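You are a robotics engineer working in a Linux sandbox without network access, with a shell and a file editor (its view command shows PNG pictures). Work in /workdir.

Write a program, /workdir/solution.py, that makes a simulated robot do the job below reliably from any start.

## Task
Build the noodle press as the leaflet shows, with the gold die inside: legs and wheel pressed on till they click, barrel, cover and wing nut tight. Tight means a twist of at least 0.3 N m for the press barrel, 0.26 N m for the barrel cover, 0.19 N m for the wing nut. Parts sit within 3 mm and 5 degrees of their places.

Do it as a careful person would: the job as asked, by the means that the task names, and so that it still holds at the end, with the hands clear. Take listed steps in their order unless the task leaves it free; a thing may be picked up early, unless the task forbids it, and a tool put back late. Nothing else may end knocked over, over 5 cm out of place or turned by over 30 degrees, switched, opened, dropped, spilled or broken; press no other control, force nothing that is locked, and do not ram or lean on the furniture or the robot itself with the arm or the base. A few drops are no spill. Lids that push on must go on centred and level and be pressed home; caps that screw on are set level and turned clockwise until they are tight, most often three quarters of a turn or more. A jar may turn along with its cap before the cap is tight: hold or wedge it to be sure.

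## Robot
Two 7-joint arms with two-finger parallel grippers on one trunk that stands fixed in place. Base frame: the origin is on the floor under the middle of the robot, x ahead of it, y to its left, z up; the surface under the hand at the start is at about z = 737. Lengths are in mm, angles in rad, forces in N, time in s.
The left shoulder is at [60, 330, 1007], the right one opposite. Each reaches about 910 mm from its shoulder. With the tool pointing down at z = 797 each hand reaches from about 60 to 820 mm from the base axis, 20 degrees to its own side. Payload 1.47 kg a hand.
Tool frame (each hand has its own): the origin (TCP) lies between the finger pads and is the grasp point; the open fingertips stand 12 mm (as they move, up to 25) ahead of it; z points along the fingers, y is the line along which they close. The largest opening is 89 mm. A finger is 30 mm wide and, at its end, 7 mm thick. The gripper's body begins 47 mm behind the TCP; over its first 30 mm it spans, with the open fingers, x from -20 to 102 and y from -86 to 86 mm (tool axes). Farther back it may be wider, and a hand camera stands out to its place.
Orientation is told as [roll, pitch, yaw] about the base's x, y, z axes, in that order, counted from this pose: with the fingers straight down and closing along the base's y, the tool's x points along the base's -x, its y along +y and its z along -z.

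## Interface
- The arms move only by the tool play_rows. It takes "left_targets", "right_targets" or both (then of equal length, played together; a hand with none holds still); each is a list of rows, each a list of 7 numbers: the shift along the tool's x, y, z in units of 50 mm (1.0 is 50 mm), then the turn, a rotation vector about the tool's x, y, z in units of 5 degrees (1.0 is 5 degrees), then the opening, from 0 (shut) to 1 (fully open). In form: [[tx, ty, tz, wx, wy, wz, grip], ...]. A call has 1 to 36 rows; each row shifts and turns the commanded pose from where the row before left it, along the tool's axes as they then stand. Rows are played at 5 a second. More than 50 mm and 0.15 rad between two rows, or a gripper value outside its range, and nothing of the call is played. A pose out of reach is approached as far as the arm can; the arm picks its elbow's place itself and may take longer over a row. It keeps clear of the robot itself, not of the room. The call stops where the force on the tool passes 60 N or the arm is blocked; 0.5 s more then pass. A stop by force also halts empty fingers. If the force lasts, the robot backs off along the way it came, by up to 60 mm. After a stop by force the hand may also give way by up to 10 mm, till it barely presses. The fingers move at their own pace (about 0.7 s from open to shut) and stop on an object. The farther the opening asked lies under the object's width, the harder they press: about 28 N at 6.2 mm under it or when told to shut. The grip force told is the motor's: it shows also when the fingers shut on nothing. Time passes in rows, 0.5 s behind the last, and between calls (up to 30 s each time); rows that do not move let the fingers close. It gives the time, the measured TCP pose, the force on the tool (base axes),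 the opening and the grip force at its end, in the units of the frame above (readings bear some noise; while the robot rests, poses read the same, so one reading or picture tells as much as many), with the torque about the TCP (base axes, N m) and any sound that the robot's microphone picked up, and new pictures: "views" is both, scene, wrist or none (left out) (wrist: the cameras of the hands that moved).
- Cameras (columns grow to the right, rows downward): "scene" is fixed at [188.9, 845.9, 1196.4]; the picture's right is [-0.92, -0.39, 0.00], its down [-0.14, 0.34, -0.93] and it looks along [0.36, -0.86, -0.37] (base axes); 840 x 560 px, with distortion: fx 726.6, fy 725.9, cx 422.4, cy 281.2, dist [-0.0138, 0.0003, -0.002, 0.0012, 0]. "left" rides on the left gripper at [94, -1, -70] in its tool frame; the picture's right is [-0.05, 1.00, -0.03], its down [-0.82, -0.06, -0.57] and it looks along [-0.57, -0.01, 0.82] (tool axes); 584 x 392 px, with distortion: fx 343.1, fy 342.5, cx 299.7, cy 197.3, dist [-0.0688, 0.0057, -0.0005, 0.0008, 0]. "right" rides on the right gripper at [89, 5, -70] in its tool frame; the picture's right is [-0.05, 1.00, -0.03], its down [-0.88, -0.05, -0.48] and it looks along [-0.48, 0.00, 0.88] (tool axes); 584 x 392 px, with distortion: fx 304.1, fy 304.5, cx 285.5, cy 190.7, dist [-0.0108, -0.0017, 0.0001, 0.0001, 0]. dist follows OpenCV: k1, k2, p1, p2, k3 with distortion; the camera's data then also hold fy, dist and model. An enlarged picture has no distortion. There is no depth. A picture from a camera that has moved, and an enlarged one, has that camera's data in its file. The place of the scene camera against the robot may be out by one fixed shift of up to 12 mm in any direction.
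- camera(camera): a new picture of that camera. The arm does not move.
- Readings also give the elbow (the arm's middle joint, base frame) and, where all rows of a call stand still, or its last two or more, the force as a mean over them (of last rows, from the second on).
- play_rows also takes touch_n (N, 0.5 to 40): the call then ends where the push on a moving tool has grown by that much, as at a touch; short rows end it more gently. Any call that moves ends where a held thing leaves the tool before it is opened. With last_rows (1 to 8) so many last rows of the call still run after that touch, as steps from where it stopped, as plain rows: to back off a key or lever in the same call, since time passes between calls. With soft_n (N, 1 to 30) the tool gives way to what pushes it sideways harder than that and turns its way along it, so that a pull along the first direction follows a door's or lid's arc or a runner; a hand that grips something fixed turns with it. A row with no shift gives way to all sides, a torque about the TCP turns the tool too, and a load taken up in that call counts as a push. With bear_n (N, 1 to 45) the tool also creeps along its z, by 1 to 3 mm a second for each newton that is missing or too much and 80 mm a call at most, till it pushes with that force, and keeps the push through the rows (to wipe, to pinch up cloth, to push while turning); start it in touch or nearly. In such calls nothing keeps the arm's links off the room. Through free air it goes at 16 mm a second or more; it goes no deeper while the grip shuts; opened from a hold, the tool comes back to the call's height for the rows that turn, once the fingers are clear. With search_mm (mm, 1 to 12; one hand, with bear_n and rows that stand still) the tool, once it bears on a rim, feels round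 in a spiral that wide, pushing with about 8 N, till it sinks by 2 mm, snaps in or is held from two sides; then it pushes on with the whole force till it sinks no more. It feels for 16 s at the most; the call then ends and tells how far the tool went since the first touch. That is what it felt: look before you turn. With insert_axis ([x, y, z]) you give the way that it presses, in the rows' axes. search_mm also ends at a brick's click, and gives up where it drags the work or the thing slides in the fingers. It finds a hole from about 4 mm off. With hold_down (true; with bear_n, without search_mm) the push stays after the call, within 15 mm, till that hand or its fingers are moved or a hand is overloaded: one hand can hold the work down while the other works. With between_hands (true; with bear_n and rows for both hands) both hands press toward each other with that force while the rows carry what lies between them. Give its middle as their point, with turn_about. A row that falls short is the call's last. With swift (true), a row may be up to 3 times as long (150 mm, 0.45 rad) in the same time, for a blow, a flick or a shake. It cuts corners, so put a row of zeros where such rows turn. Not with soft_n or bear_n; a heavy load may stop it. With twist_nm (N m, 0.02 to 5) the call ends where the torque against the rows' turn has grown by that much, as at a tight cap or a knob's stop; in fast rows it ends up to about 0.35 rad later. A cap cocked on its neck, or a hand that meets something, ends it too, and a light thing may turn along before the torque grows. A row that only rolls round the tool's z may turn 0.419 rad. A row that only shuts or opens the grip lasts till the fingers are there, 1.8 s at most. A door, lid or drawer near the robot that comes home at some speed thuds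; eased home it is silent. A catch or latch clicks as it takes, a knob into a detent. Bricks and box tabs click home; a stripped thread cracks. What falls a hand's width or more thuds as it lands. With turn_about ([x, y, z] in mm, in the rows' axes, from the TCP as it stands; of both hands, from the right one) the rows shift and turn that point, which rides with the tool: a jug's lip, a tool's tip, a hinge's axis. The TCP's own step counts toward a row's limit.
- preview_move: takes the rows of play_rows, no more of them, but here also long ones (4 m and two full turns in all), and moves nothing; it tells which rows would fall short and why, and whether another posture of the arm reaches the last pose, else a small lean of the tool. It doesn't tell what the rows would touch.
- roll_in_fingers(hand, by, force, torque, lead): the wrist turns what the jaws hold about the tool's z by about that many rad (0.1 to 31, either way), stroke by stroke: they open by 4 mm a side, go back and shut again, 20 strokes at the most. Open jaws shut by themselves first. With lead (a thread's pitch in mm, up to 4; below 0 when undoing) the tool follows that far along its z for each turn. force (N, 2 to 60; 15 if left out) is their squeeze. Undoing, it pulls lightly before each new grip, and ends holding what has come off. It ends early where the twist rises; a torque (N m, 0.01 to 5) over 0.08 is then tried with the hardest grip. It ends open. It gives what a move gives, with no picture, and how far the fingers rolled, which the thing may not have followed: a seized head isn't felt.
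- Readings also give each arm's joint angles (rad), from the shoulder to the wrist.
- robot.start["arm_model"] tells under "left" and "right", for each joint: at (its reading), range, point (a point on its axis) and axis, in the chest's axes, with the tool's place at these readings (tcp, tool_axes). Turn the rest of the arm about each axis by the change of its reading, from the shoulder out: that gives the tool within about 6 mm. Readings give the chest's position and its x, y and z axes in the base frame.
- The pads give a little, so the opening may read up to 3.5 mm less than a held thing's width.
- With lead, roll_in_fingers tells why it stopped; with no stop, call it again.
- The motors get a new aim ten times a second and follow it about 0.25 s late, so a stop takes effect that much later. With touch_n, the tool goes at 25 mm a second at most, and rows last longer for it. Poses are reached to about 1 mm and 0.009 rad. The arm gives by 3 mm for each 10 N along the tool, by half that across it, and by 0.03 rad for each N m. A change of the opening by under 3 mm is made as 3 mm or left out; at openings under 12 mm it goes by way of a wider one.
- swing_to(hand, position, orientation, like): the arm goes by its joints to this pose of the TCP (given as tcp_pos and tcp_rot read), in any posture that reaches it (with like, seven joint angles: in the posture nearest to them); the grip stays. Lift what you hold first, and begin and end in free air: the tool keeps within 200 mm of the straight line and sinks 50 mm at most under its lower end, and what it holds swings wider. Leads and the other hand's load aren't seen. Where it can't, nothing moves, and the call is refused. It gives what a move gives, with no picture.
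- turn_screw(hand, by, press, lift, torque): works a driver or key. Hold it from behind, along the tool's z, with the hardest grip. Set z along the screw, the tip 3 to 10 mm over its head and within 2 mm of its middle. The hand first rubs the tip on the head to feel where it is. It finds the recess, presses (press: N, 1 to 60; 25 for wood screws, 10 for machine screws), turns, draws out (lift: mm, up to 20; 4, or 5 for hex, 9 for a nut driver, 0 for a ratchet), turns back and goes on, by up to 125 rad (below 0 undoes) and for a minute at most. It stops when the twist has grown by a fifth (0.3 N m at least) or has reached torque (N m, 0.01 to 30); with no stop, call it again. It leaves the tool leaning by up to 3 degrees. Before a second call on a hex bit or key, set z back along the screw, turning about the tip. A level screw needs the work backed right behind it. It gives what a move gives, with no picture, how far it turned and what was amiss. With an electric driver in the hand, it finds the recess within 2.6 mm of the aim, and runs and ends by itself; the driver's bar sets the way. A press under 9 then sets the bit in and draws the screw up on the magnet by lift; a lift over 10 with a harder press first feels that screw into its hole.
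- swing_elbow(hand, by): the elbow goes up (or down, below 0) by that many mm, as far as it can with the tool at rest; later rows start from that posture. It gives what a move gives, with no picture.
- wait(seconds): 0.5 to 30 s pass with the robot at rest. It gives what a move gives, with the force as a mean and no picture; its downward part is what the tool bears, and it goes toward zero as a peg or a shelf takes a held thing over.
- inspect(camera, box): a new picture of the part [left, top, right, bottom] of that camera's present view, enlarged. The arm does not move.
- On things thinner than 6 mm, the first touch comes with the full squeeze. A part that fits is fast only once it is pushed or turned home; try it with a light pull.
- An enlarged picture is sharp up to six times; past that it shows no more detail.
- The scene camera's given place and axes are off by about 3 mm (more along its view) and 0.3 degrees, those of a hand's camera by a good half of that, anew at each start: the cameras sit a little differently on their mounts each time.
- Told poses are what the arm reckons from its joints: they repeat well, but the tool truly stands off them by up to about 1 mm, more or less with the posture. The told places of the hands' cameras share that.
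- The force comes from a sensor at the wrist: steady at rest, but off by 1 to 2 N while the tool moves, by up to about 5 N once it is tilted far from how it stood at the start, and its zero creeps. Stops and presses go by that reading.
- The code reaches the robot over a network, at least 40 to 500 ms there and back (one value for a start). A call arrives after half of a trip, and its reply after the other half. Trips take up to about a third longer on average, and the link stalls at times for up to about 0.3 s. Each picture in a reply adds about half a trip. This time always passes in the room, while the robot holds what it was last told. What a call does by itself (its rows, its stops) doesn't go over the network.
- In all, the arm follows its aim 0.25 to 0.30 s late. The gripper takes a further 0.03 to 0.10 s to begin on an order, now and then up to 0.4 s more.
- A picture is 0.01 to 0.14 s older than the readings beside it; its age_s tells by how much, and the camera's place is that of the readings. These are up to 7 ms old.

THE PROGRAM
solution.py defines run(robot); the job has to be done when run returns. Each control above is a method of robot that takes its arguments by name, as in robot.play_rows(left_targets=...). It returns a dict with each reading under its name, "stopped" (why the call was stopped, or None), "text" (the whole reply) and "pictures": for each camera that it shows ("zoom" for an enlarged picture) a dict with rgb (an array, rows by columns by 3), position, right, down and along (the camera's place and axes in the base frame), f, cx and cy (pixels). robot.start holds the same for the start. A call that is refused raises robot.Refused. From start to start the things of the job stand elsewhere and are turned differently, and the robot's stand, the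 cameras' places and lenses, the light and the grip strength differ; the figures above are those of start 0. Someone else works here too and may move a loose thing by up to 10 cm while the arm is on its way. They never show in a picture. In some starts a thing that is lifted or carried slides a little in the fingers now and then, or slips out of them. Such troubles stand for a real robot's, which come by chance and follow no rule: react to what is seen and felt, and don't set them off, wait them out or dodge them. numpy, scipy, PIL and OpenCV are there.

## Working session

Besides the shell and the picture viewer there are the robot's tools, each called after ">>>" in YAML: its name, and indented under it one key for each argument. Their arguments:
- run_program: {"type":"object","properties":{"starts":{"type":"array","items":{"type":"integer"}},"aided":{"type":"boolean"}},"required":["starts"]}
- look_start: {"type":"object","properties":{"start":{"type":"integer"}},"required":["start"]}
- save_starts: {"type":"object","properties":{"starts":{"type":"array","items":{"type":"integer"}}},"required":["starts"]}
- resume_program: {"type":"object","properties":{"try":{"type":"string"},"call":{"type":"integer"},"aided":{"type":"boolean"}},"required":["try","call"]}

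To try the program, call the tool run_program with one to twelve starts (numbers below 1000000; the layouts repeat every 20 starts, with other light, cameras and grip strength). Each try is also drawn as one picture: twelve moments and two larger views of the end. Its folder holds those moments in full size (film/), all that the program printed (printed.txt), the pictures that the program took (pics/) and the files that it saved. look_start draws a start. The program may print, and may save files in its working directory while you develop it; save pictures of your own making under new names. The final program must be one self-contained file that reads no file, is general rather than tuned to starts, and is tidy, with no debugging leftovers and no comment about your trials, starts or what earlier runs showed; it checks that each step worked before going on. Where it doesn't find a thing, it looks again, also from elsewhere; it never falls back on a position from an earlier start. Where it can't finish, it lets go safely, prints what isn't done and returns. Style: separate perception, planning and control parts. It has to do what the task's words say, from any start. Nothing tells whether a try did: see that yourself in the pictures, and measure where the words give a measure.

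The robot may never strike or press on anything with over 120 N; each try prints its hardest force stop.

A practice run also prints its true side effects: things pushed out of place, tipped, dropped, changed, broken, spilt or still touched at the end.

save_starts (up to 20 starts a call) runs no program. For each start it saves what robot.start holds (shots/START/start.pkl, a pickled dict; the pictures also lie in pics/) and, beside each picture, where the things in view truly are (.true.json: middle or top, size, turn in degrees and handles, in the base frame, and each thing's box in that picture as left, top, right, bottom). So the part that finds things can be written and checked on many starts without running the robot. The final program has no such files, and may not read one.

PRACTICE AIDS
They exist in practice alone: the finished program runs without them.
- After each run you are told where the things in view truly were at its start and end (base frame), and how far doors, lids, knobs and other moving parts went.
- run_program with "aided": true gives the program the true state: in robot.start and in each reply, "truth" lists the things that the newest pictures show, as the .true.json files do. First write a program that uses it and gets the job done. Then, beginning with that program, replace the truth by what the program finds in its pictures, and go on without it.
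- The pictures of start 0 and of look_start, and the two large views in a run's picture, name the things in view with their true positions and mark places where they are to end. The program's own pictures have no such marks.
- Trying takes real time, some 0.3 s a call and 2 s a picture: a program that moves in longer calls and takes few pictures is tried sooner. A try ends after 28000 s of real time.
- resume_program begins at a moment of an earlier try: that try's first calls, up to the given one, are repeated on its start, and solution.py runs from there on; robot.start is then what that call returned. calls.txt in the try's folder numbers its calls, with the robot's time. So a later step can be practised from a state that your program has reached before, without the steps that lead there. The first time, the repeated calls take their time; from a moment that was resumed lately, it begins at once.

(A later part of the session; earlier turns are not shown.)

```bash
cd /workdir/runs/014_start9; grep -v '^  \.' log.txt | cut -c1-170 | head -120
```

```text
 identify base [550.3 -188.3 755.2] 1.1947 [('black die', 0.75), ('white die', 0.73), ('bowl', 0.72), ('leg 1', 0.76), ('leg 2', 0.69), ('leg 3', 0.69), ('leg 4', 0.67), 
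 track 54 base 0.75 [548.0 -213.5 749.9] t0.0 moved [-1.0 -0.2 -0.7]
 gauge [549.4 -188.4 754.9] 1.1921
== black die mount call 57 clock 53.5 real 61
 recognise [59, 61] black die 0.92 [396.6 -480.5 756.5] t0.4 err[-1.4 0.5 1.5] T0 guess [397.0 -479.6 756.3] [-0.19 0.36 -0.56]
 plan right cost 6.9 lean -8 x 0 bite 0.5 arc 0
 track 63 black die 0.90 [396.8 -480.1 756.1] t0.2 err[-1.2 0.9 1.1] T0 moved [0.2 0.3 -0.4]
 track 69 black die 0.87 [581.3 -285.2 798.6] t0.5 err[-1.7 0.8 -0.4] T1 moved [-0.3 0.1 -1.1]
 track 70 base 0.68 [548.6 -214.1 750.4] t0.0 moved [0.4 -0.7 0.0]
 insert to [583.4 -284.6 783.4]
 inserted True off [0.7 0.2 0.7]
 track 79 base 0.71 [548.5 -214.2 750.5] t0.0 moved [-0.1 -0.1 0.1]
 track 80 black die 0.86 [581.2 -285.6 761.8] t0.3 err[-1.8 0.4 0.8] T0 moved [0.4 0.6 0.9]
 seated True [0.4 0.6 0.9]
== white die mount call 80 clock 89.5 real 99
 recognise [82, 84] white die 0.93 [403.8 -331.4 756.7] t0.4 err[-1.2 0.6 1.7] T0 guess [404.5 -330.8 756.4] [-0.18 0.32 0.55]
 plan right cost 7.9 lean -8 x 0 bite 0.5 arc 0
 track 86 white die 0.92 [403.6 -331.2 756.2] t0.2 err[-1.4 0.8 1.2] T0 moved [-0.1 0.2 -0.5]
 track 92 white die 0.87 [508.9 -283.2 797.7] t0.2 err[-1.1 0.8 -0.3] T0 moved [-0.4 0.4 -0.8]
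 track 93 base 0.73 [548.3 -213.8 750.4] t0.0 moved [-0.1 0.4 -0.1]
 insert to [512.5 -280.7 784.1]
 inserted True off [0.2 0.3 0.4]
 track 102 base 0.73 [547.9 -213.7 750.6] t0.0 moved [-0.4 0.1 0.3]
 track 103 white die 0.91 [509.4 -282.1 762.1] t0.2 err[-1.6 0.9 1.1] T0 moved [0.3 0.3 1.0]
 seated True [0.3 0.3 1.0]
== bowl mount call 103 clock 123.8 real 138
 recognise [106, 108] bowl 0.84 [404.3 149.2 760.7] t0.1 err[0.3 0.2 1.7] T0 guess [404.2 149.4 759.9] [-0.06 0.05 -0.01]
 plan right cost 1.2 lean -0 x 0 bite 9.0 arc 0
 track 111 bowl 0.88 [402.8 148.7 759.8] t0.2 err[-1.2 -0.3 0.8] T0 moved [-1.5 -0.5 -0.8]
 track 117 bowl 0.89 [547.5 -188.5 809.7] t0.6 err[-1.5 0.5 -0.3] T0 moved [-0.4 0.5 -0.9]
 track 118 base 0.67 [548.4 -213.6 750.1] t0.0 moved [0.5 0.1 -0.6]
 insert to [550.3 -188.9 793.0]
 inserted True off [0.3 -0.0 0.9]
 track 124 base 0.74 [548.0 -213.4 750.2] t0.0 moved [-0.4 0.2 0.1]
 track 125 bowl 0.87 [549.8 -189.4 773.7] t0.3 err[-1.2 0.6 0.7] T0 moved [0.6 -1.0 1.4]
 seated True [0.6 -1.0 1.4]
== leg 1 mount call 125 clock 163.7 real 180
 recognise [127, 129] leg 1 0.82 [416.4 -67.5 785.5] t0.3 err[-1.6 0.5 0.5] T0 guess [416.9 -67.1 785.2] [0.06 -0.06 -0.27]
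 plan right cost 1.9 lean 0 x -0 bite 14.0 arc 0
 track 131 leg 1 0.84 [416.4 -67.5 786.3] t0.6 err[-1.6 0.5 1.3] T0 moved [0.0 0.0 0.8]
 track 137 leg 1 0.84 [594.9 -236.9 828.1] t0.8 err[-1.1 1.1 0.1] T1 moved [-0.9 1.1 -2.0]
 track 138 base 0.73 [549.0 -213.4 750.7] t0.0 moved [0.9 0.1 0.5]
 insert to [596.2 -239.3 807.1]
 inserted True off [1.1 -0.5 -2.6]
 track 151 base 0.71 [549.0 -213.2 750.8] t0.0 moved [0.1 0.1 0.1]
 track 152 leg 1 0.91 [596.6 -238.6 786.4] t0.7 err[-0.4 0.4 1.4] T0 moved [1.0 -0.5 1.9]
 seated True [1.0 -0.5 1.9]
== leg 2 mount call 152 clock 205.9 real 239
 recognise [154, 156] leg 2 0.83 [418.4 -18.0 785.4] t0.3 err[-1.6 -0.0 0.4] T0 guess [418.7 -17.7 785.1] [0.04 -0.02 -0.23]
 plan right cost 1.4 lean 0 x -0 bite 14.0 arc 0
 track 158 leg 2 0.86 [419.1 -17.3 786.0] t0.1 err[-0.9 0.7 1.0] T0 moved [0.7 0.7 0.7]
 track 164 leg 2 0.86 [597.7 -144.6 826.5] t0.5 err[-2.3 0.4 -0.5] T0 moved [-2.0 -0.2 -1.7]
 track 165 base 0.77 [548.5 -213.9 749.9] t0.0 moved [-0.5 -0.7 -0.9]
 insert to [602.4 -142.9 807.4]
 inserted True off [0.3 0.3 0.1]
 track 177 base 0.80 [548.6 -213.9 749.5] t0.0 moved [0.1 -0.0 -0.4]
 track 178 leg 2 0.88 [600.9 -142.9 785.9] t0.6 err[-1.1 1.1 0.9] T0 moved [1.2 0.7 2.7]
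 seated True [1.2 0.7 2.7]
== leg 3 mount call 178 clock 246.3 real 298
 recognise [181, 183] leg 3 0.80 [422.8 31.8 786.5] t0.3 err[-0.2 -0.2 1.5] T0 guess [421.7 31.8 784.5] [0.05 -0.05 -0.23]
 plan right cost 1.9 lean -0 x -0 bite 14.0 arc 0
 track 187 leg 3 0.85 [421.5 32.4 786.5] t0.4 err[-1.5 0.4 1.5] T0 moved [-1.3 0.6 0.0]
 track 193 leg 3 0.81 [499.8 -234.2 826.4] t0.8 err[-2.2 -0.2 -0.6] T1 moved [-1.3 -0.4 -2.2]
 track 194 base 0.69 [548.1 -213.8 750.0] t0.0 moved [-0.5 0.1 0.4]
 insert to [500.6 -234.0 806.5]
 inserted True off [0.5 -0.6 0.1]
 track 206 base 0.66 [547.8 -213.8 749.9] t0.0 moved [-0.3 -0.1 -0.1]
 track 207 leg 3 0.87 [500.3 -234.1 785.8] t0.6 err[-1.7 0.9 0.8] T0 moved [1.2 0.1 2.2]
 seated True [1.2 0.1 2.2]
== leg 4 mount call 207 clock 299.6 real 371
 recognise [210, 212] leg 4 0.82 [425.7 81.6 786.5] t0.2 err[0.7 -0.4 1.5] T0 guess [424.8 81.9 785.5] [0.04 -0.01 -0.25]
 plan right cost 1.5 lean 0 x -0 bite 14.0 arc 0
 track 215 leg 4 0.87 [424.4 81.9 786.4] t0.5 err[-0.6 -0.1 1.4] T0 moved [-1.3 0.4 -0.1]
 track 221 leg 4 0.83 [501.9 -137.9 827.9] t1.0 err[-2.1 1.1 -1.1] T1 moved [-1.1 1.0 -2.4]
 track 222 base 0.83 [548.2 -212.9 749.9] t0.0 moved [0.4 0.9 -0.0]
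 insert to [505.2 -139.0 807.2]
 inserted True off [0.4 -0.2 0.1]
 track 234 base 0.85 [548.3 -212.7 749.9] t0.0 moved [0.1 0.3 0.0]
 track 235 leg 4 0.91 [505.6 -138.4 786.2] t0.7 err[-1.4 0.6 1.2] T0 moved [1.3 -0.7 2.5]
 seated True [1.3 -0.7 2.5]
== collar plate mount call 235 clock 349.9 real 439
 recognise [238, 240] collar plate 0.81 [567.0 13.3 764.2] t0.0 err[0.0 0.3 1.2] T0 guess [565.8 13.7 763.5] [0.52 0.44 -0.38]
 plan right cost 1.7 lean 0 x 0 bite 3.5 arc 0
 track 244 plate 0.79 [565.3 13.3 763.6] t0.1 err[-1.7 0.3 0.6] T0 moved [-1.7 -0.1 -0.6]
 track 250 plate 0.77 [550.2 -187.4 867.9] t0.5 err[-1.8 0.6 -0.1] T1 moved [-0.0 0.4 -0.2]
 track 251 base 0.78 [548.9 -213.6 750.7] t0.0 moved [0.6 -0.9 0.8]
 insert to [550.1 -189.1 846.7]
 inserted True off [0.1 0.4 0.6]
 track 260 base 0.80 [548.6 -213.3 750.7] t0.0 moved [-0.3 0.2 -0.0]
 track 261 plate 0.74 [549.4 -188.1 825.0] t0.5 err[-2.6 0.9 -0.0] T0 moved [-0.4 0.2 0.3]
 seated True [-0.4 0.2 0.3]
== gold die mount call 261 clock 395.2 real 485
 recognise [263, 265] gold die 0.93 [407.0 -399.8 756.2] t0.5 err[-1.0 1.2 1.2] T0 guess [407.4 -400.0 756.1] [0.03 -0.42 0.06]
 plan right cost 8.6 lean -8 x 8 bite 0.5 arc 0
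 track 267 gold die 0.91 [407.0 -400.0 756.1] t0.3 err[-1.0 1.0 1.1] T0 moved [0.0 -0.2 -0.1]
 track 273 gold die 0.85 [548.8 -187.3 874.9] t0.6 err[-1.2 0.7 -0.1] T1 moved [-0.1 0.6 -0.6]
 track 274 plate 0.70 [549.5 -188.3 825.3] t0.0 err[-2.5 0.7 0.3] T0 moved [0.1 -0.1 0.3]
 insert to [546.4 -191.8 861.7]
 inserted True off [0.4 0.5 0.6]
 track 283 plate 0.73 [549.9 -188.2 826.0] t0.0 err[-2.1 0.8 1.0] T0 moved [0.3 0.1 0.7]
 track 284 gold die 0.88 [550.0 -187.8 837.8] t0.1 err[-1.0 0.2 0.8] T0 moved [0.1 0.4 0.3]
 seated True [0.1 0.4 0.3]
== sealing ring mount call 284 clock 431.9 real 522
 recognise [287, 289] sealing ring 0.85 [518.3 147.4 754.3] t0.8 err[0.3 0.4 1.3] T0 guess [517.8 147.5 752.5] [-0.70 0.65 -0.11]
 plan right cost 1.1 lean 0 x 0 bite 5.5 arc 0
 track 292 ring 0.85 [516.7 146.9 753.1] t0.2 err[-1.3 -0.1 0.1] T0 moved [-1.7 -0.4 -1.2]
 track 298 ring 0.68 [549.6 -189.5 878.9] t8.2 err[-3.4 -2.5 -4.1] T1 moved [-2.0 -2.6 -4.4]
 track 299 plate 0.72 [550.0 -188.3 825.7] t0.0 err[-2.0 0.7 0.7] T0 moved [0.1 -0.1 -0.3]
 track 300 gold die 0.89 [550.2 -187.9 837.5] t0.0 err[-0.8 0.1 0.5] T0 moved [0.1 -0.0 0.0]
 insert to [549.8 -187.3 860.4]
 inserted True off [0.0 0.2 -2.0]
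 track 308 plate 0.73 [549.7 -188.4 825.4] t0.0 err[-2.3 0.6 0.4] T0 moved [-0.2 -0.1 -0.3]
 track 309 gold die 0.83 [549.5 -187.8 837.2] t0.0 err[-1.5 0.2 0.2] T0 moved [-0.4 0.2 -0.1]
 track 310 ring 0.65 [551.1 -185.3 838.9] t0.5 err[-1.9 0.7 -4.1] T9 moved [1.6 2.4 -0.4]
 seated False [1.6 2.4 -0.4]
!! SETBACK it doesn't sit as it should
 recognise [312, 314] None guess [551.1 -185.3 838.9] None
 identify base [549.8 -188.3 755.2] 1.1921 [] doubt []
 identify base [549.8 -188.3 755.2] 1.1921 [] doubt []
!! SETBACK it is nowhere to be seen
```

```bash
cd /workdir; ls -la . src dev runs | head -120; wc -l src/*.py
```

```text
.:
total 124
drwxr-xr-x  8 agent agent  4096 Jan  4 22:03 .
drwxr-xr-x 22 root  root   4096 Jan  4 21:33 ..
drwxr-xr-x  2 agent agent  4096 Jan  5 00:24 dev
drwxr-xr-x  2 agent agent  4096 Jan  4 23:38 pics
drwxr-xr-x 31 agent agent  4096 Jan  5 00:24 runs
drwxr-xr-x 42 agent agent  4096 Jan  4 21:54 shots
-rw-r--r--  1 agent agent 90872 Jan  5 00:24 solution.py
drwxr-xr-x  2 agent agent  4096 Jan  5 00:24 src
drwxr-xr-x  3 agent agent  4096 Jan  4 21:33 start0

dev:
total 280
drwxr-xr-x 2 agent agent  4096 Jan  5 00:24 .
drwxr-xr-x 8 agent agent  4096 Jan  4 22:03 ..
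-rw-r--r-- 1 agent agent   642 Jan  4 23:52 a.py
-rw-r--r-- 1 agent agent   716 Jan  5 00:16 b.py
-rw-r--r-- 1 agent agent  2854 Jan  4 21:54 base.py
-rw-r--r-- 1 agent agent  3753 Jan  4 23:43 bases.pkl
-rw-r--r-- 1 agent agent  5167 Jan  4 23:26 cad.py
-rw-r--r-- 1 agent agent   293 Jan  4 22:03 cal7.pkl
-rw-r--r-- 1 agent agent   962 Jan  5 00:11 det.py
-rw-r--r-- 1 agent agent  4341 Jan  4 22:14 ex1.py
-rw-r--r-- 1 agent agent  3262 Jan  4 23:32 ex2.py
-rw-r--r-- 1 agent agent   922 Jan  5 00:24 extra.py
-rw-r--r-- 1 agent agent  5475 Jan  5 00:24 harness.py
-rw-r--r-- 1 agent agent  6271 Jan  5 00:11 lib.py
-rw-r--r-- 1 agent agent   343 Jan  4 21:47 m.py
-rw-r--r-- 1 agent agent   426 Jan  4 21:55 mc.py
-rwxr-xr-x 1 agent agent   193 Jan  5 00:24 mk.sh
-rw-r--r-- 1 agent agent  1308 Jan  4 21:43 mont.py
-rw-r--r-- 1 agent agent   946 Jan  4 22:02 ortho.py
-rw-r--r-- 1 agent agent   309 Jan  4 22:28 p.sh
-rw-r--r-- 1 agent agent  1997 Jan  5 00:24 plan.py
-rw-r--r-- 1 agent agent   308 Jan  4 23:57 scales.pkl
-rw-r--r-- 1 agent agent  3579 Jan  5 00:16 scene0.pkl
-rw-r--r-- 1 agent agent  3571 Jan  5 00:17 scene1.pkl
-rw-r--r-- 1 agent agent  3571 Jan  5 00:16 scene10.pkl
-rw-r--r-- 1 agent agent  3574 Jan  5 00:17 scene11.pkl
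-rw-r--r-- 1 agent agent  3229 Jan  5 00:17 scene12.pkl
-rw-r--r-- 1 agent agent  3574 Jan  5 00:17 scene13.pkl
-rw-r--r-- 1 agent agent  3574 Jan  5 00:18 scene14.pkl
-rw-r--r-- 1 agent agent  3571 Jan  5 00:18 scene15.pkl
-rw-r--r-- 1 agent agent  3401 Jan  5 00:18 scene16.pkl
-rw-r--r-- 1 agent agent  3371 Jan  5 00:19 scene17.pkl
-rw-r--r-- 1 agent agent  3574 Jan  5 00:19 scene18.pkl
-rw-r--r-- 1 agent agent  3575 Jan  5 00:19 scene19.pkl
-rw-r--r-- 1 agent agent  3571 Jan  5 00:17 scene2.pkl
-rw-r--r-- 1 agent agent  3365 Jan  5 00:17 scene3.pkl
-rw-r--r-- 1 agent agent  3574 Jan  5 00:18 scene4.pkl
-rw-r--r-- 1 agent agent  3571 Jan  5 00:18 scene5.pkl
-rw-r--r-- 1 agent agent  3575 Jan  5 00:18 scene6.pkl
-rw-r--r-- 1 agent agent  3571 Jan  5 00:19 scene7.pkl
-rw-r--r-- 1 agent agent  3574 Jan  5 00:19 scene8.pkl
-rw-r--r-- 1 agent agent  3571 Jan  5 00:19 scene9.pkl
-rw-r--r-- 1 agent agent  3574 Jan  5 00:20 scenefix0.pkl
-rw-r--r-- 1 agent agent  3574 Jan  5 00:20 scenefix1.pkl
-rw-r--r-- 1 agent agent  3574 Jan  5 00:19 scenefix10.pkl
-rw-r--r-- 1 agent agent  3574 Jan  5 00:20 scenefix11.pkl
-rw-r--r-- 1 agent agent  3574 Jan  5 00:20 scenefix12.pkl
-rw-r--r-- 1 agent agent  3574 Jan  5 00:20 scenefix13.pkl
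-rw-r--r-- 1 agent agent  3574 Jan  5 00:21 scenefix14.pkl
-rw-r--r-- 1 agent agent  3574 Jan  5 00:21 scenefix15.pkl
-rw-r--r-- 1 agent agent  3574 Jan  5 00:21 scenefix16.pkl
-rw-r--r-- 1 agent agent  3574 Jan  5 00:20 scenefix2.pkl
-rw-r--r-- 1 agent agent   512 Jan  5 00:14 sub.py
-rw-r--r-- 1 agent agent 45486 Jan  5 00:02 truths.pkl
-rw-r--r-- 1 agent agent   788 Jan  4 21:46 truths.py

runs:
total 124
drwxr-xr-x 31 agent agent 4096 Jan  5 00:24 .
drwxr-xr-x  8 agent agent 4096 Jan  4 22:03 ..
drwxr-xr-x  3 agent agent 4096 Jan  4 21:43 002_start1
drwxr-xr-x  4 agent agent 4096 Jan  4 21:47 003_start0
drwxr-xr-x  4 agent agent 4096 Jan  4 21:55 005_start0
drwxr-xr-x  4 agent agent 4096 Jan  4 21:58 006_start0
drwxr-xr-x  4 agent agent 4096 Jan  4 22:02 007_start2
drwxr-xr-x  4 agent agent 4096 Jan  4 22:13 008_start2
drwxr-xr-x  4 agent agent 4096 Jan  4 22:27 009_start2
drwxr-xr-x  4 agent agent 4096 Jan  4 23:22 010_start2
drwxr-xr-x  4 agent agent 4096 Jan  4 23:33 011_start0
drwxr-xr-x  4 agent agent 4096 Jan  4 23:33 011_start1
drwxr-xr-x  4 agent agent 4096 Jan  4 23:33 011_start3
drwxr-xr-x  4 agent agent 4096 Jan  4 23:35 012_start10
drwxr-xr-x  4 agent agent 4096 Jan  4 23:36 012_start11
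drwxr-xr-x  4 agent agent 4096 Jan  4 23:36 012_start12
drwxr-xr-x  4 agent agent 4096 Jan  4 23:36 012_start13
drwxr-xr-x  4 agent agent 4096 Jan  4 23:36 012_start14
drwxr-xr-x  4 agent agent 4096 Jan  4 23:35 012_start2
drwxr-xr-x  4 agent agent 4096 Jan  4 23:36 012_start4
drwxr-xr-x  4 agent agent 4096 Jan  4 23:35 012_start5
drwxr-xr-x  4 agent agent 4096 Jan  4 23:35 012_start6
drwxr-xr-x  4 agent agent 4096 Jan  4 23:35 012_start7
drwxr-xr-x  4 agent agent 4096 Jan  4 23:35 012_start8
drwxr-xr-x  4 agent agent 4096 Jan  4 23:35 012_start9
drwxr-xr-x  4 agent agent 4096 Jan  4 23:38 013_start15
drwxr-xr-x  4 agent agent 4096 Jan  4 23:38 013_start16
drwxr-xr-x  4 agent agent 4096 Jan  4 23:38 013_start17
drwxr-xr-x  4 agent agent 4096 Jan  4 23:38 013_start18
drwxr-xr-x  4 agent agent 4096 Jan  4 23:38 013_start19
drwxr-xr-x  4 agent agent 4096 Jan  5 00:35 014_start9

src:
total 104
drwxr-xr-x 2 agent agent  4096 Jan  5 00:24 .
drwxr-xr-x 8 agent agent  4096 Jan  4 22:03 ..
-rw-r--r-- 1 agent agent 10884 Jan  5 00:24 00_head.py
-rw-r--r-- 1 agent agent  6386 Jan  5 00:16 10_kit.py
-rw-r--r-- 1 agent agent  9137 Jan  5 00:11 20_fit.py
-rw-r--r-- 1 agent agent  2671 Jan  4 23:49 22_camera.py
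-rw-r--r-- 1 agent agent  7328 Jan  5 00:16 24_search.py
-rw-r--r-- 1 agent agent  8098 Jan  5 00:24 26_scene.py
-rw-r--r-- 1 agent agent 17895 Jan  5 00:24 30_plan.py
-rw-r--r-- 1 agent agent  7103 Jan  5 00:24 40_control.py
-rw-r--r-- 1 agent agent 14973 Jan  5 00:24 50_job.py
  299 src/00_head.py
  108 src/10_kit.py
  181 src/20_fit.py
   51 src/22_camera.py
  144 src/24_search.py
  147 src/26_scene.py
  327 src/30_plan.py
  176 src/40_control.py
  327 src/50_job.py
 1760 total
```

```bash
cd /workdir; cat src/00_head.py src/10_kit.py
```

```text
"""Builds the noodle press with two arms.

The file has five parts: geometry (shapes of the kit), perception (fitting those shapes to edges in
the hand cameras' pictures), planning (reach, clearance and grasps), control (guarded arm moves) and
the job (the leaflet's steps, each one checked). Lengths are in mm, angles in rad, forces in N.
"""
import contextlib
import itertools
from dataclasses import dataclass, field, replace
from functools import cached_property

import cv2
import numpy as np
from scipy import ndimage
from scipy.spatial import cKDTree
from scipy.spatial.transform import Rotation

# ======================================================================================
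# Geometry
# ======================================================================================

X, Y, Z = np.eye(3)
DEG = np.pi / 180
DOWN = np.diag([-1.0, 1.0, -1.0])
HANDS = ("left", "right")
OTHER = {"left": "right", "right": "left"}
SIDE = {"left": 1, "right": -1}
norm = np.linalg.norm


def unit(v):
    return v / (norm(v, axis=-1, keepdims=True) + 1e-12)


def wrap(angle, period=2 * np.pi):
    return (angle + period / 2) % period - period / 2


def heading(v):
    return np.arctan2(v[1], v[0])


def level(angle):
    """The level unit vector with this heading."""
    return np.array([np.cos(angle), np.sin(angle), 0.0])


def angle_between(a, b):
    return np.arctan2(norm(np.cross(a, b)), a @ b)


def turn(vector):
    return cv2.Rodrigues(np.asarray(vector, float))[0]


def turn_vector(matrix):
    return Rotation.from_matrix(matrix).as_rotvec()


def turn_onto(a, b):
    """The smallest turn that takes direction a to direction b."""
    return turn(unit(np.cross(a, b)) * angle_between(a, b))


def square_grid(reach, step):
    line = np.arange(-round(reach / step), round(reach / step) + 1) * step
    return np.stack(np.meshgrid(line, line), -1).reshape(-1, 2)


@dataclass(frozen=True, eq=False)
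class Pose:
    p: np.ndarray = field(default_factory=lambda: np.zeros(3))
    R: np.ndarray = field(default_factory=lambda: np.eye(3))

    def __call__(self, points):
        return np.asarray(points) @ self.R.T + self.p

    def __matmul__(self, other):
        return Pose(self(other.p), self.R @ other.R)

    @property
    def axis(self):
        return self.R[:, 2]

    def inverse(self):
        return Pose(-self.p @ self.R, self.R.T)

    def local(self, points):
        return (np.asarray(points) - self.p) @ self.R

    def shifted(self, by):
        return Pose(self.p + by, self.R)

    def backed(self, by):
        return self.shifted(-by * self.axis)

    def turned(self, matrix, about):
        return Pose(about + matrix @ (self.p - about), matrix @ self.R)


class Lathe:
    """A solid of revolution about z, given by its closed (radius, height) profile."""

    def __init__(self, profile, at=(0, 0), faint=()):
        self.profile = np.array(profile, float)
        self.at = np.array([*at, 0.0])
        self.rims = [tuple(c) for i, c in enumerate(self.profile) if c[0] > 0 and i not in faint]
        self.r, self.h = self.profile.T
        self.dr, self.dh = (np.roll(self.profile, -1, 0) - self.profile).T

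    def creases(self, step):
        for r, h in self.rims:
            a = np.linspace(0, 2 * np.pi, max(16, int(2 * np.pi * r / step)), endpoint=False) + r + h
            yield self.at + np.c_[r * np.cos(a), r * np.sin(a), h + 0 * a], np.c_[-np.sin(a), np.cos(a), 0 * a]

    def skin(self, step):
        section = [(r + t * dr, h + t * dh) for r, h, dr, dh in zip(self.r, self.h, self.dr, self.dh)
                   for t in np.arange(0, 1, step / max(step, np.hypot(dr, dh)))]
        return np.vstack([points for points, _ in Lathe(section, self.at[:2]).creases(step)])

    def outlines(self, eye, step):
        eye = eye - self.at
        for r, h, dr, dh in zip(self.r, self.h, self.dr, self.dh):
            if abs(dh) < 4 or r <= 0:
                continue
            c = (r + dr * (eye[2] - h) / dh) / (np.hypot(*eye[:2]) + 1e-9)
            count = max(2, int(abs(dh) / step))
            for side in (-1, 1) if abs(c) < 0.95 else ():
                out = level(heading(eye) + side * np.arccos(c))
                run = dr * out + dh * Z
                yield (self.at + r * out + h * Z + np.outer((np.arange(count) + 0.5) / count, run),
                       np.tile(unit(run), (count, 1)))

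    def blocks(self, points, rays):
        """Which of the rays from these points run into the solid."""
        o = points - self.at
        dh = np.where(np.abs(self.dh) < 1e-3, 1e-3, self.dh)
        slope = self.dr / dh
        rise = o[:, 2:] - self.h
        r0, r1 = self.r + slope * rise, slope * rays[:, 2:]
        a = (rays[:, :2] ** 2).sum(1)[:, None] - r1 ** 2
        b = (o * rays)[:, :2].sum(1)[:, None] - r0 * r1
        square = b * b - a * ((o[:, :2] ** 2).sum(1)[:, None] - r0 ** 2)
        hit = np.zeros(len(o), bool)
        for sign in (-1, 1):
            t = (sign * np.sqrt(np.abs(square)) - b) / (a + 1e-12)
            along = (rise + t * rays[:, 2:]) / dh
            hit |= ((square > 0) & (t > 0.2) & (along >= 0) & (along <= 1)).any(1)
        return hit


class Slab:
    """A convex anticlockwise outline with round holes, drawn out from low to high along a frame's z."""

    def __init__(self, outline, low, high, holes=(), frame=Pose()):
        self.outline, self.low, self.high = np.array(outline, float), low, high
        self.holes, self.frame = holes, frame
        self.sides = np.roll(self.outline, -1, 0) - self.outline

    def creases(self, step):
        for h in (self.low, self.high):
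            for corner, side in zip(self.outline, self.sides):
                count = max(1, int(norm(side) / step))
                flat = corner + np.outer((np.arange(count) + 0.5) / count, side)
                yield (self.frame(np.c_[flat, np.full(count, h)]),
                       np.tile(self.frame.R[:, :2] @ unit(side), (count, 1)))
            for x, y, r in self.holes:
                for points, tangents in Lathe([(r, h)], (x, y)).creases(step / 3):
                    yield self.frame(points), tangents @ self.frame.R.T

    def outlines(self, eye, step):
        return ()

    def covers(self, flat):
        inward = unit(self.sides[:, ::-1] * [-1, 1])
        inside = (flat @ inward.T > (self.outline * inward).sum(1)).all(1)
        for x, y, r in self.holes:
            inside &= norm(flat - (x, y), axis=1) > r
        return inside

    def skin(self, step):
        flat = square_grid(np.abs(self.outline).max(), step)
        flat = flat[self.covers(flat)]
        top = self.frame(np.c_[flat, np.full(len(flat), self.high)])
        return np.vstack([top, *(points for points, _ in self.creases(step))])

    def blocks(self, points, rays):
        o, d = self.frame.local(points), rays @ self.frame.R
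        hit = np.zeros(len(o), bool)
        for h in np.linspace(self.low, self.high, 4):
            t = (h - o[:, 2]) / (d[:, 2] + 1e-12)
            hit |= (t > 0.2) & self.covers(o[:, :2] + t[:, None] * d[:, :2])
        return hit


class Strokes:
    """Straight edges with no body behind them."""

    def __init__(self, ends):
        self.ends = np.array(ends, float)

    def creases(self, step):
        for a, b in self.ends:
            points = np.linspace(a, b, int(norm(b - a) / step) + 1)
            yield points, np.tile(unit(b - a), (len(points), 1))

    def skin(self, step):
        return self.ends[:, 0]

    def outlines(self, eye, step):
        return ()

    def blocks(self, points, rays):
        return np.zeros(len(points), bool)


def rounded_box(x0, x1, y0, y1, radius):
    centres = [(x1 - radius, y1 - radius), (x0 + radius, y1 - radius),
               (x0 + radius, y0 + radius), (x1 - radius, y0 + radius)]
    return [np.array(c) + radius * level((k + i / 4) * np.pi / 2)[:2] for k, c in enumerate(centres) for i in range(5)]


class Shape:
    """A part's solids in kit units, standing on z = 0.

    It looks the same after each period of spin (0: round); lying is its tilt when it rests on its side.
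    """

    def __init__(self, name, solids, step, period=0.0, lying=None):
        self.name, self.solids, self.step, self.period, self.lying = name, solids, step, period, lying
        self.creases = [c for solid in solids for c in solid.creases(step)]
        self.corners = np.vstack([points for points, _ in self.creases])
        self.skin = np.vstack([solid.skin(4) for solid in solids])
        self.radius = norm(self.corners[:, :2], axis=1).max()
        self.height = self.corners[:, 2].max()
        self.middle = np.round((self.corners.min(0) + self.corners.max(0)) / 2 * (1, 1, 10)) / (1, 1, 10)
        self.extent = norm(self.corners - self.middle, axis=1).max()


@dataclass(frozen=True, eq=False)
class Thing:
    """A shape at a pose; scale is the kit's mm per unit, and score tells how well pictures bear it out."""
    shape: Shape
    pose: Pose
    scale: float
    score: float = 0.0

    def point(self, local):
        return self.pose(np.asarray(local, float) * self.scale)

    def at(self, pose):
        return replace(self, pose=pose)

    def shifted(self, by):
        return self.at(self.pose.shifted(by))

    def upright(self):
        return self.at(self.pose.turned(turn_onto(self.pose.axis, Z), self.middle))

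    @cached_property
    def middle(self):
        return self.point(self.shape.middle)

    @cached_property
    def corners(self):
        return self.point(self.shape.corners)

    @property
    def extent(self):
        return self.shape.extent * self.scale

    @property
    def tilt(self):
        return angle_between(self.pose.axis, Z)

    def hides(self, points, eye):
        """Which points this thing hides from the eye."""
        rays = unit(eye - points)
        toward = self.middle - points
        near = (toward * toward).sum(1) - (toward * rays).sum(1) ** 2 < (self.extent + 1) ** 2
        hidden = np.zeros(len(points), bool)
        if near.any():
            o, d = self.pose.local(points[near]) / self.scale, rays[near] @ self.pose.R
            hidden[near] = np.any([solid.blocks(o, d) for solid in self.shape.solids], 0)
        return hidden

    def edges(self, eye, others=(), most=2000):
        """Points and tangents of the edges that show from the eye, in kit units."""
        local_eye = self.pose.local(eye) / self.scale
        lines = self.shape.creases + [o for s in self.shape.solids for o in s.outlines(local_eye, self.shape.step)]
        points, tangents = (np.vstack(column) for column in zip(*lines))
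        thin = max(1, len(points) // most)
        points, tangents = points[::thin], tangents[::thin]
        for thing in (self, *others):
            shown = ~thing.hides(self.point(points), eye)
            points, tangents = points[shown], tangents[shown]
        return points, tangents




EDGEWISE = Pose(R=np.c_[X, Z, -Y])
CORNERS = [(40, 40), (-40, 40), (40, -40), (-40, -40)]
POCKETS = [(80, 30), (80, -30)]
BOARD = np.array([(-324, -157.5, -19.6), (341, 99, -11)])
BASE_BLOCK = np.array([(-64, -58.1, -11), (105.7, 58.1, 0)])


def spun(angle):
    return Pose(R=turn(Z * angle))


def tube(inner, outer, low, high, at=(0, 0)):
    return Lathe([(inner, low), (outer, low), (outer, high), (inner, high)], at)


BASE = Shape("base", [Slab(rounded_box(*BASE_BLOCK.T[:2].ravel(), 10), -11, 0, [(*c, 5.1) for c in CORNERS]),
                      tube(22.8, 24.6, 0, 3.5), *[tube(19.8, 22.7, 0, 2.9, at) for at in POCKETS]], 3, 2 * np.pi)
DIE = Shape("die", [Lathe([(0, 0), (18.3, 0), (19, 0.7), (19, 9.2), (18.3, 10), (0, 10)])], 1.5)
BOWL = Shape("bowl", [Lathe([(0, 0), (21.4, 0), (21.4, 4.2), (31.5, 19.9), (31.5, 28.8), (30.8, 29.5), (29.2, 29.5),
                             (28.9, 28.9), (28.9, 19.45), (19.1, 4.6), (0, 4.6)])], 2)
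LEG = Shape("leg", [Lathe([(0, 0), (3.55, 0), (4.55, 1), (4.55, 8.9), (6.55, 8.9), (6.55, 58.5), (2.95, 58.5),
                           (2.95, 65.7), (1.9, 66.9), (0, 66.9)])], 1, lying=90 * DEG)
PLATE = Shape("plate", [Slab(rounded_box(-49.85, 49.85, -49.85, 49.85, 8.3), 0, 4.5, [(*c, 3.7) for c in CORNERS] + [(0, 0, 16.6)]),
                        Lathe([(16.6, 4.5), (24.2, 4.5), (24.2, 16.2), (23.7, 17), (20.4, 17), (19.6, 16.2),
                               (19.6, 13.2), (16.6, 13.2)])], 2.5, np.pi / 2)
RING = Shape("ring", [Lathe([(19.5, 0), (23.7, 0), (23.7, 6.2), (20.4, 6.2), (19.5, 5.3)])], 1.5)
BARREL = Shape("barrel", [Lathe([(25, 0), (27.4, 0), (27.4, 18.85), (26.95, 19.95), (21.25, 19.95), (21.25, 72.3),
                                 (20.55, 73), (18.6, 73), (17.7, 72.1), (17.7, 17), (25, 17)])], 2, lying=96.6 * DEG)
PISTON = Shape("piston", [Lathe([(0, 0), (17, 0), (17, 11), (16.4, 11.65), (5.3, 11.65), (5.3, 74.9), (3.3, 74.9),
                                 (3.3, 106.9), (2.55, 107.9), (0, 107.9)])], 1.2, lying=98 * DEG)
COVER = Shape("cover", [Lathe([(21.6, 0), (24.6, 0), (24.6, 12.7), (24, 13.4), (10.05, 13.4), (10.05, 21.25),
                               (9.45, 21.85), (6.1, 21.85), (5.6, 21.25), (5.6, 10), (21.6, 10)])], 1.5)
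WHEEL = Shape("wheel", [Lathe([(30.4, 0.45), (33, 0.45), (34.9, 2.65), (34.9, 6.8), (33, 9), (30.4, 9), (28.3, 6.8),
                               (28.3, 2.65)]),
                        Lathe([(3.7, 0), (11.6, 0), (11.6, 17.3), (10.9, 18.2), (4.8, 18.2), (3.7, 17)]),
                        *[Slab(rounded_box(11.6, 28.3, -2.85, 2.85, 0)[::5], 1.95, 7.1, frame=spun(k * np.pi / 2))
                          for k in range(4)]], 2, np.pi / 2)
WASHER = Shape("washer", [Lathe([(3.7, 0), (10, 0), (10, 2.3), (9.7, 2.6), (4.2, 2.6), (3.7, 2.1)])], 0.8)
WING = [(6.6, 2.8), (12.25, 6), (15.5, 12.7), (13.95, 17.5), (9.3, 16.8), (5.5, 8.35)]
NUT = Shape("nut", [tube(4.15, 6.7, 0, 8.6), *[Slab(WING, -1.65, 1.65, frame=spun(a * DEG) @ EDGEWISE)
                                              for a in (90, -90)]], 0.8, np.pi, lying=90 * DEG)
PEG = Shape("peg", [Lathe([(0, 0), (6.5, 0), (6.5, 6), (2.9, 6), (2.9, 13), (0, 13)])], 0.8)

FULL_OPENING = 88.8
FINGER = Shape("finger", [Slab(rounded_box(-15.5, 15.5, -0.3, 7.5, 0)[::5], -15, 0),
                          Slab(rounded_box(-15.5, 15.5, -70, 0, 0)[::5], -7.5, 0.3, frame=EDGEWISE),
                          Slab(rounded_box(-14, 14, -70, -14, 0)[::5], -11, -7.5, frame=EDGEWISE),
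                          Slab(rounded_box(-17, 17, -70, -37, 0)[::5], -32, -11, frame=EDGEWISE)], 10)
FINGER_OUTLINE = np.array([[(-16, 0.33, -33), (-16, 0.33, -5)], [(-11.7, 0.33, -0.05), (10.4, 0.33, -0.05)],
                           [(13.45, 3.1, 0.03), (13.45, 6.4, 0.03)], [(14.45, 7.38, -3.5), (14.45, 7.38, -11.5)],
                           [(11.8, 10.36, -17.5), (11.8, 10.43, -33)]])


def fingertip(opening):
    """How far the fingertips stand ahead of the TCP; they swing on 55 mm links."""
    return np.sqrt(55 ** 2 - (opening / 2 - 8.935) ** 2) - 30.04


@dataclass(frozen=True)
class Grip:
    """Where a shape is taken: at a radius, between two heights. Only soft parts aren't gripped with all force."""
    radius: float
    low: float
    high: float
    squeeze: float = FULL_OPENING


GRIPS = {DIE: Grip(19, 0.7, 9.2), BOWL: Grip(31.5, 19.9, 28.8), LEG: Grip(6.55, 25, 58.5), PLATE: Grip(24.2, 6, 16.2),
         RING: Grip(23.7, 0, 6.2, squeeze=3), BARREL: Grip(21.25, 26, 72), PISTON: Grip(5.3, 50, 74.9),
         COVER: Grip(24.6, 0, 12.7), WHEEL: Grip(11.6, 8, 17.3), WASHER: Grip(10, 0, 2.3), NUT: Grip(15.5, 10, 15.5)}


@dataclass(frozen=True)
class Step:
    """One part's place in the press.

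    The seat is given in the kit units of the first part named in on; a second one there gives the axis. The part
    first meets the press entry units above the seat, and may be let go slack mm above it. Hue bounds its colour
    against the board, as (channel of colour(), sign, limit). Twist is the torque that makes it tight, in N m.
    """
    name: str
    shape: Shape
    on: tuple
    seat: tuple
    entry: float
    slack: float
    hue: tuple = ()
    clicks: bool = False
    twist: float = 0.0


GOLDEN = ((1, -1, -0.25),)
STEPS = {step.name: step for step in (
    Step("black die", DIE, ("base",), (*POCKETS[0], 0), 2.9, 1.8, ((1, 1, -0.1), (2, -1, -0.4))),
    Step("white die", DIE, ("base",), (*POCKETS[1], 0), 2.9, 1.8, ((1, 1, -0.1), (2, 1, 0.05))),
    Step("bowl", BOWL, ("base",), (0, 0, 0), 3.5, 1.8),
    *(Step(f"leg {k + 1}", LEG, ("base",), (*at, -8.9), 8.9, 4.5, clicks=True) for k, at in enumerate(CORNERS)),
    Step("collar plate", PLATE, ("base",), (0, 0, 49.8), 8.4, 2.2, ((0, 1, 0.25),)),
    Step("gold die", DIE, ("collar plate",), (0, 0, 13.2), 3.8, 1.8, GOLDEN),
    Step("sealing ring", RING, ("collar plate", "gold die"), (0, 0, 17), 6.2, 2.2, ((0, -1, -0.35),)),
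    Step("barrel", BARREL, ("collar plate",), (0, 0, 12.6), 10.6, 3, twist=0.3),
    Step("piston", PISTON, ("barrel",), (0, 0, 17), 56, 8),
    Step("cover", COVER, ("barrel", "piston"), (0, 0, 69), 56, 3, GOLDEN, twist=0.26),
    Step("wheel", WHEEL, ("cover", "piston"), (0, 0, 26), 36, 8, ((2, -1, -0.5),), clicks=True),
    Step("washer", WASHER, ("wheel",), (0, 0, 18.2), 14.8, 6, ((1, 1, 0.1),)),
    Step("wing nut", NUT, ("wheel",), (0, 0, 26), 7, 4, GOLDEN, twist=0.19))}
```

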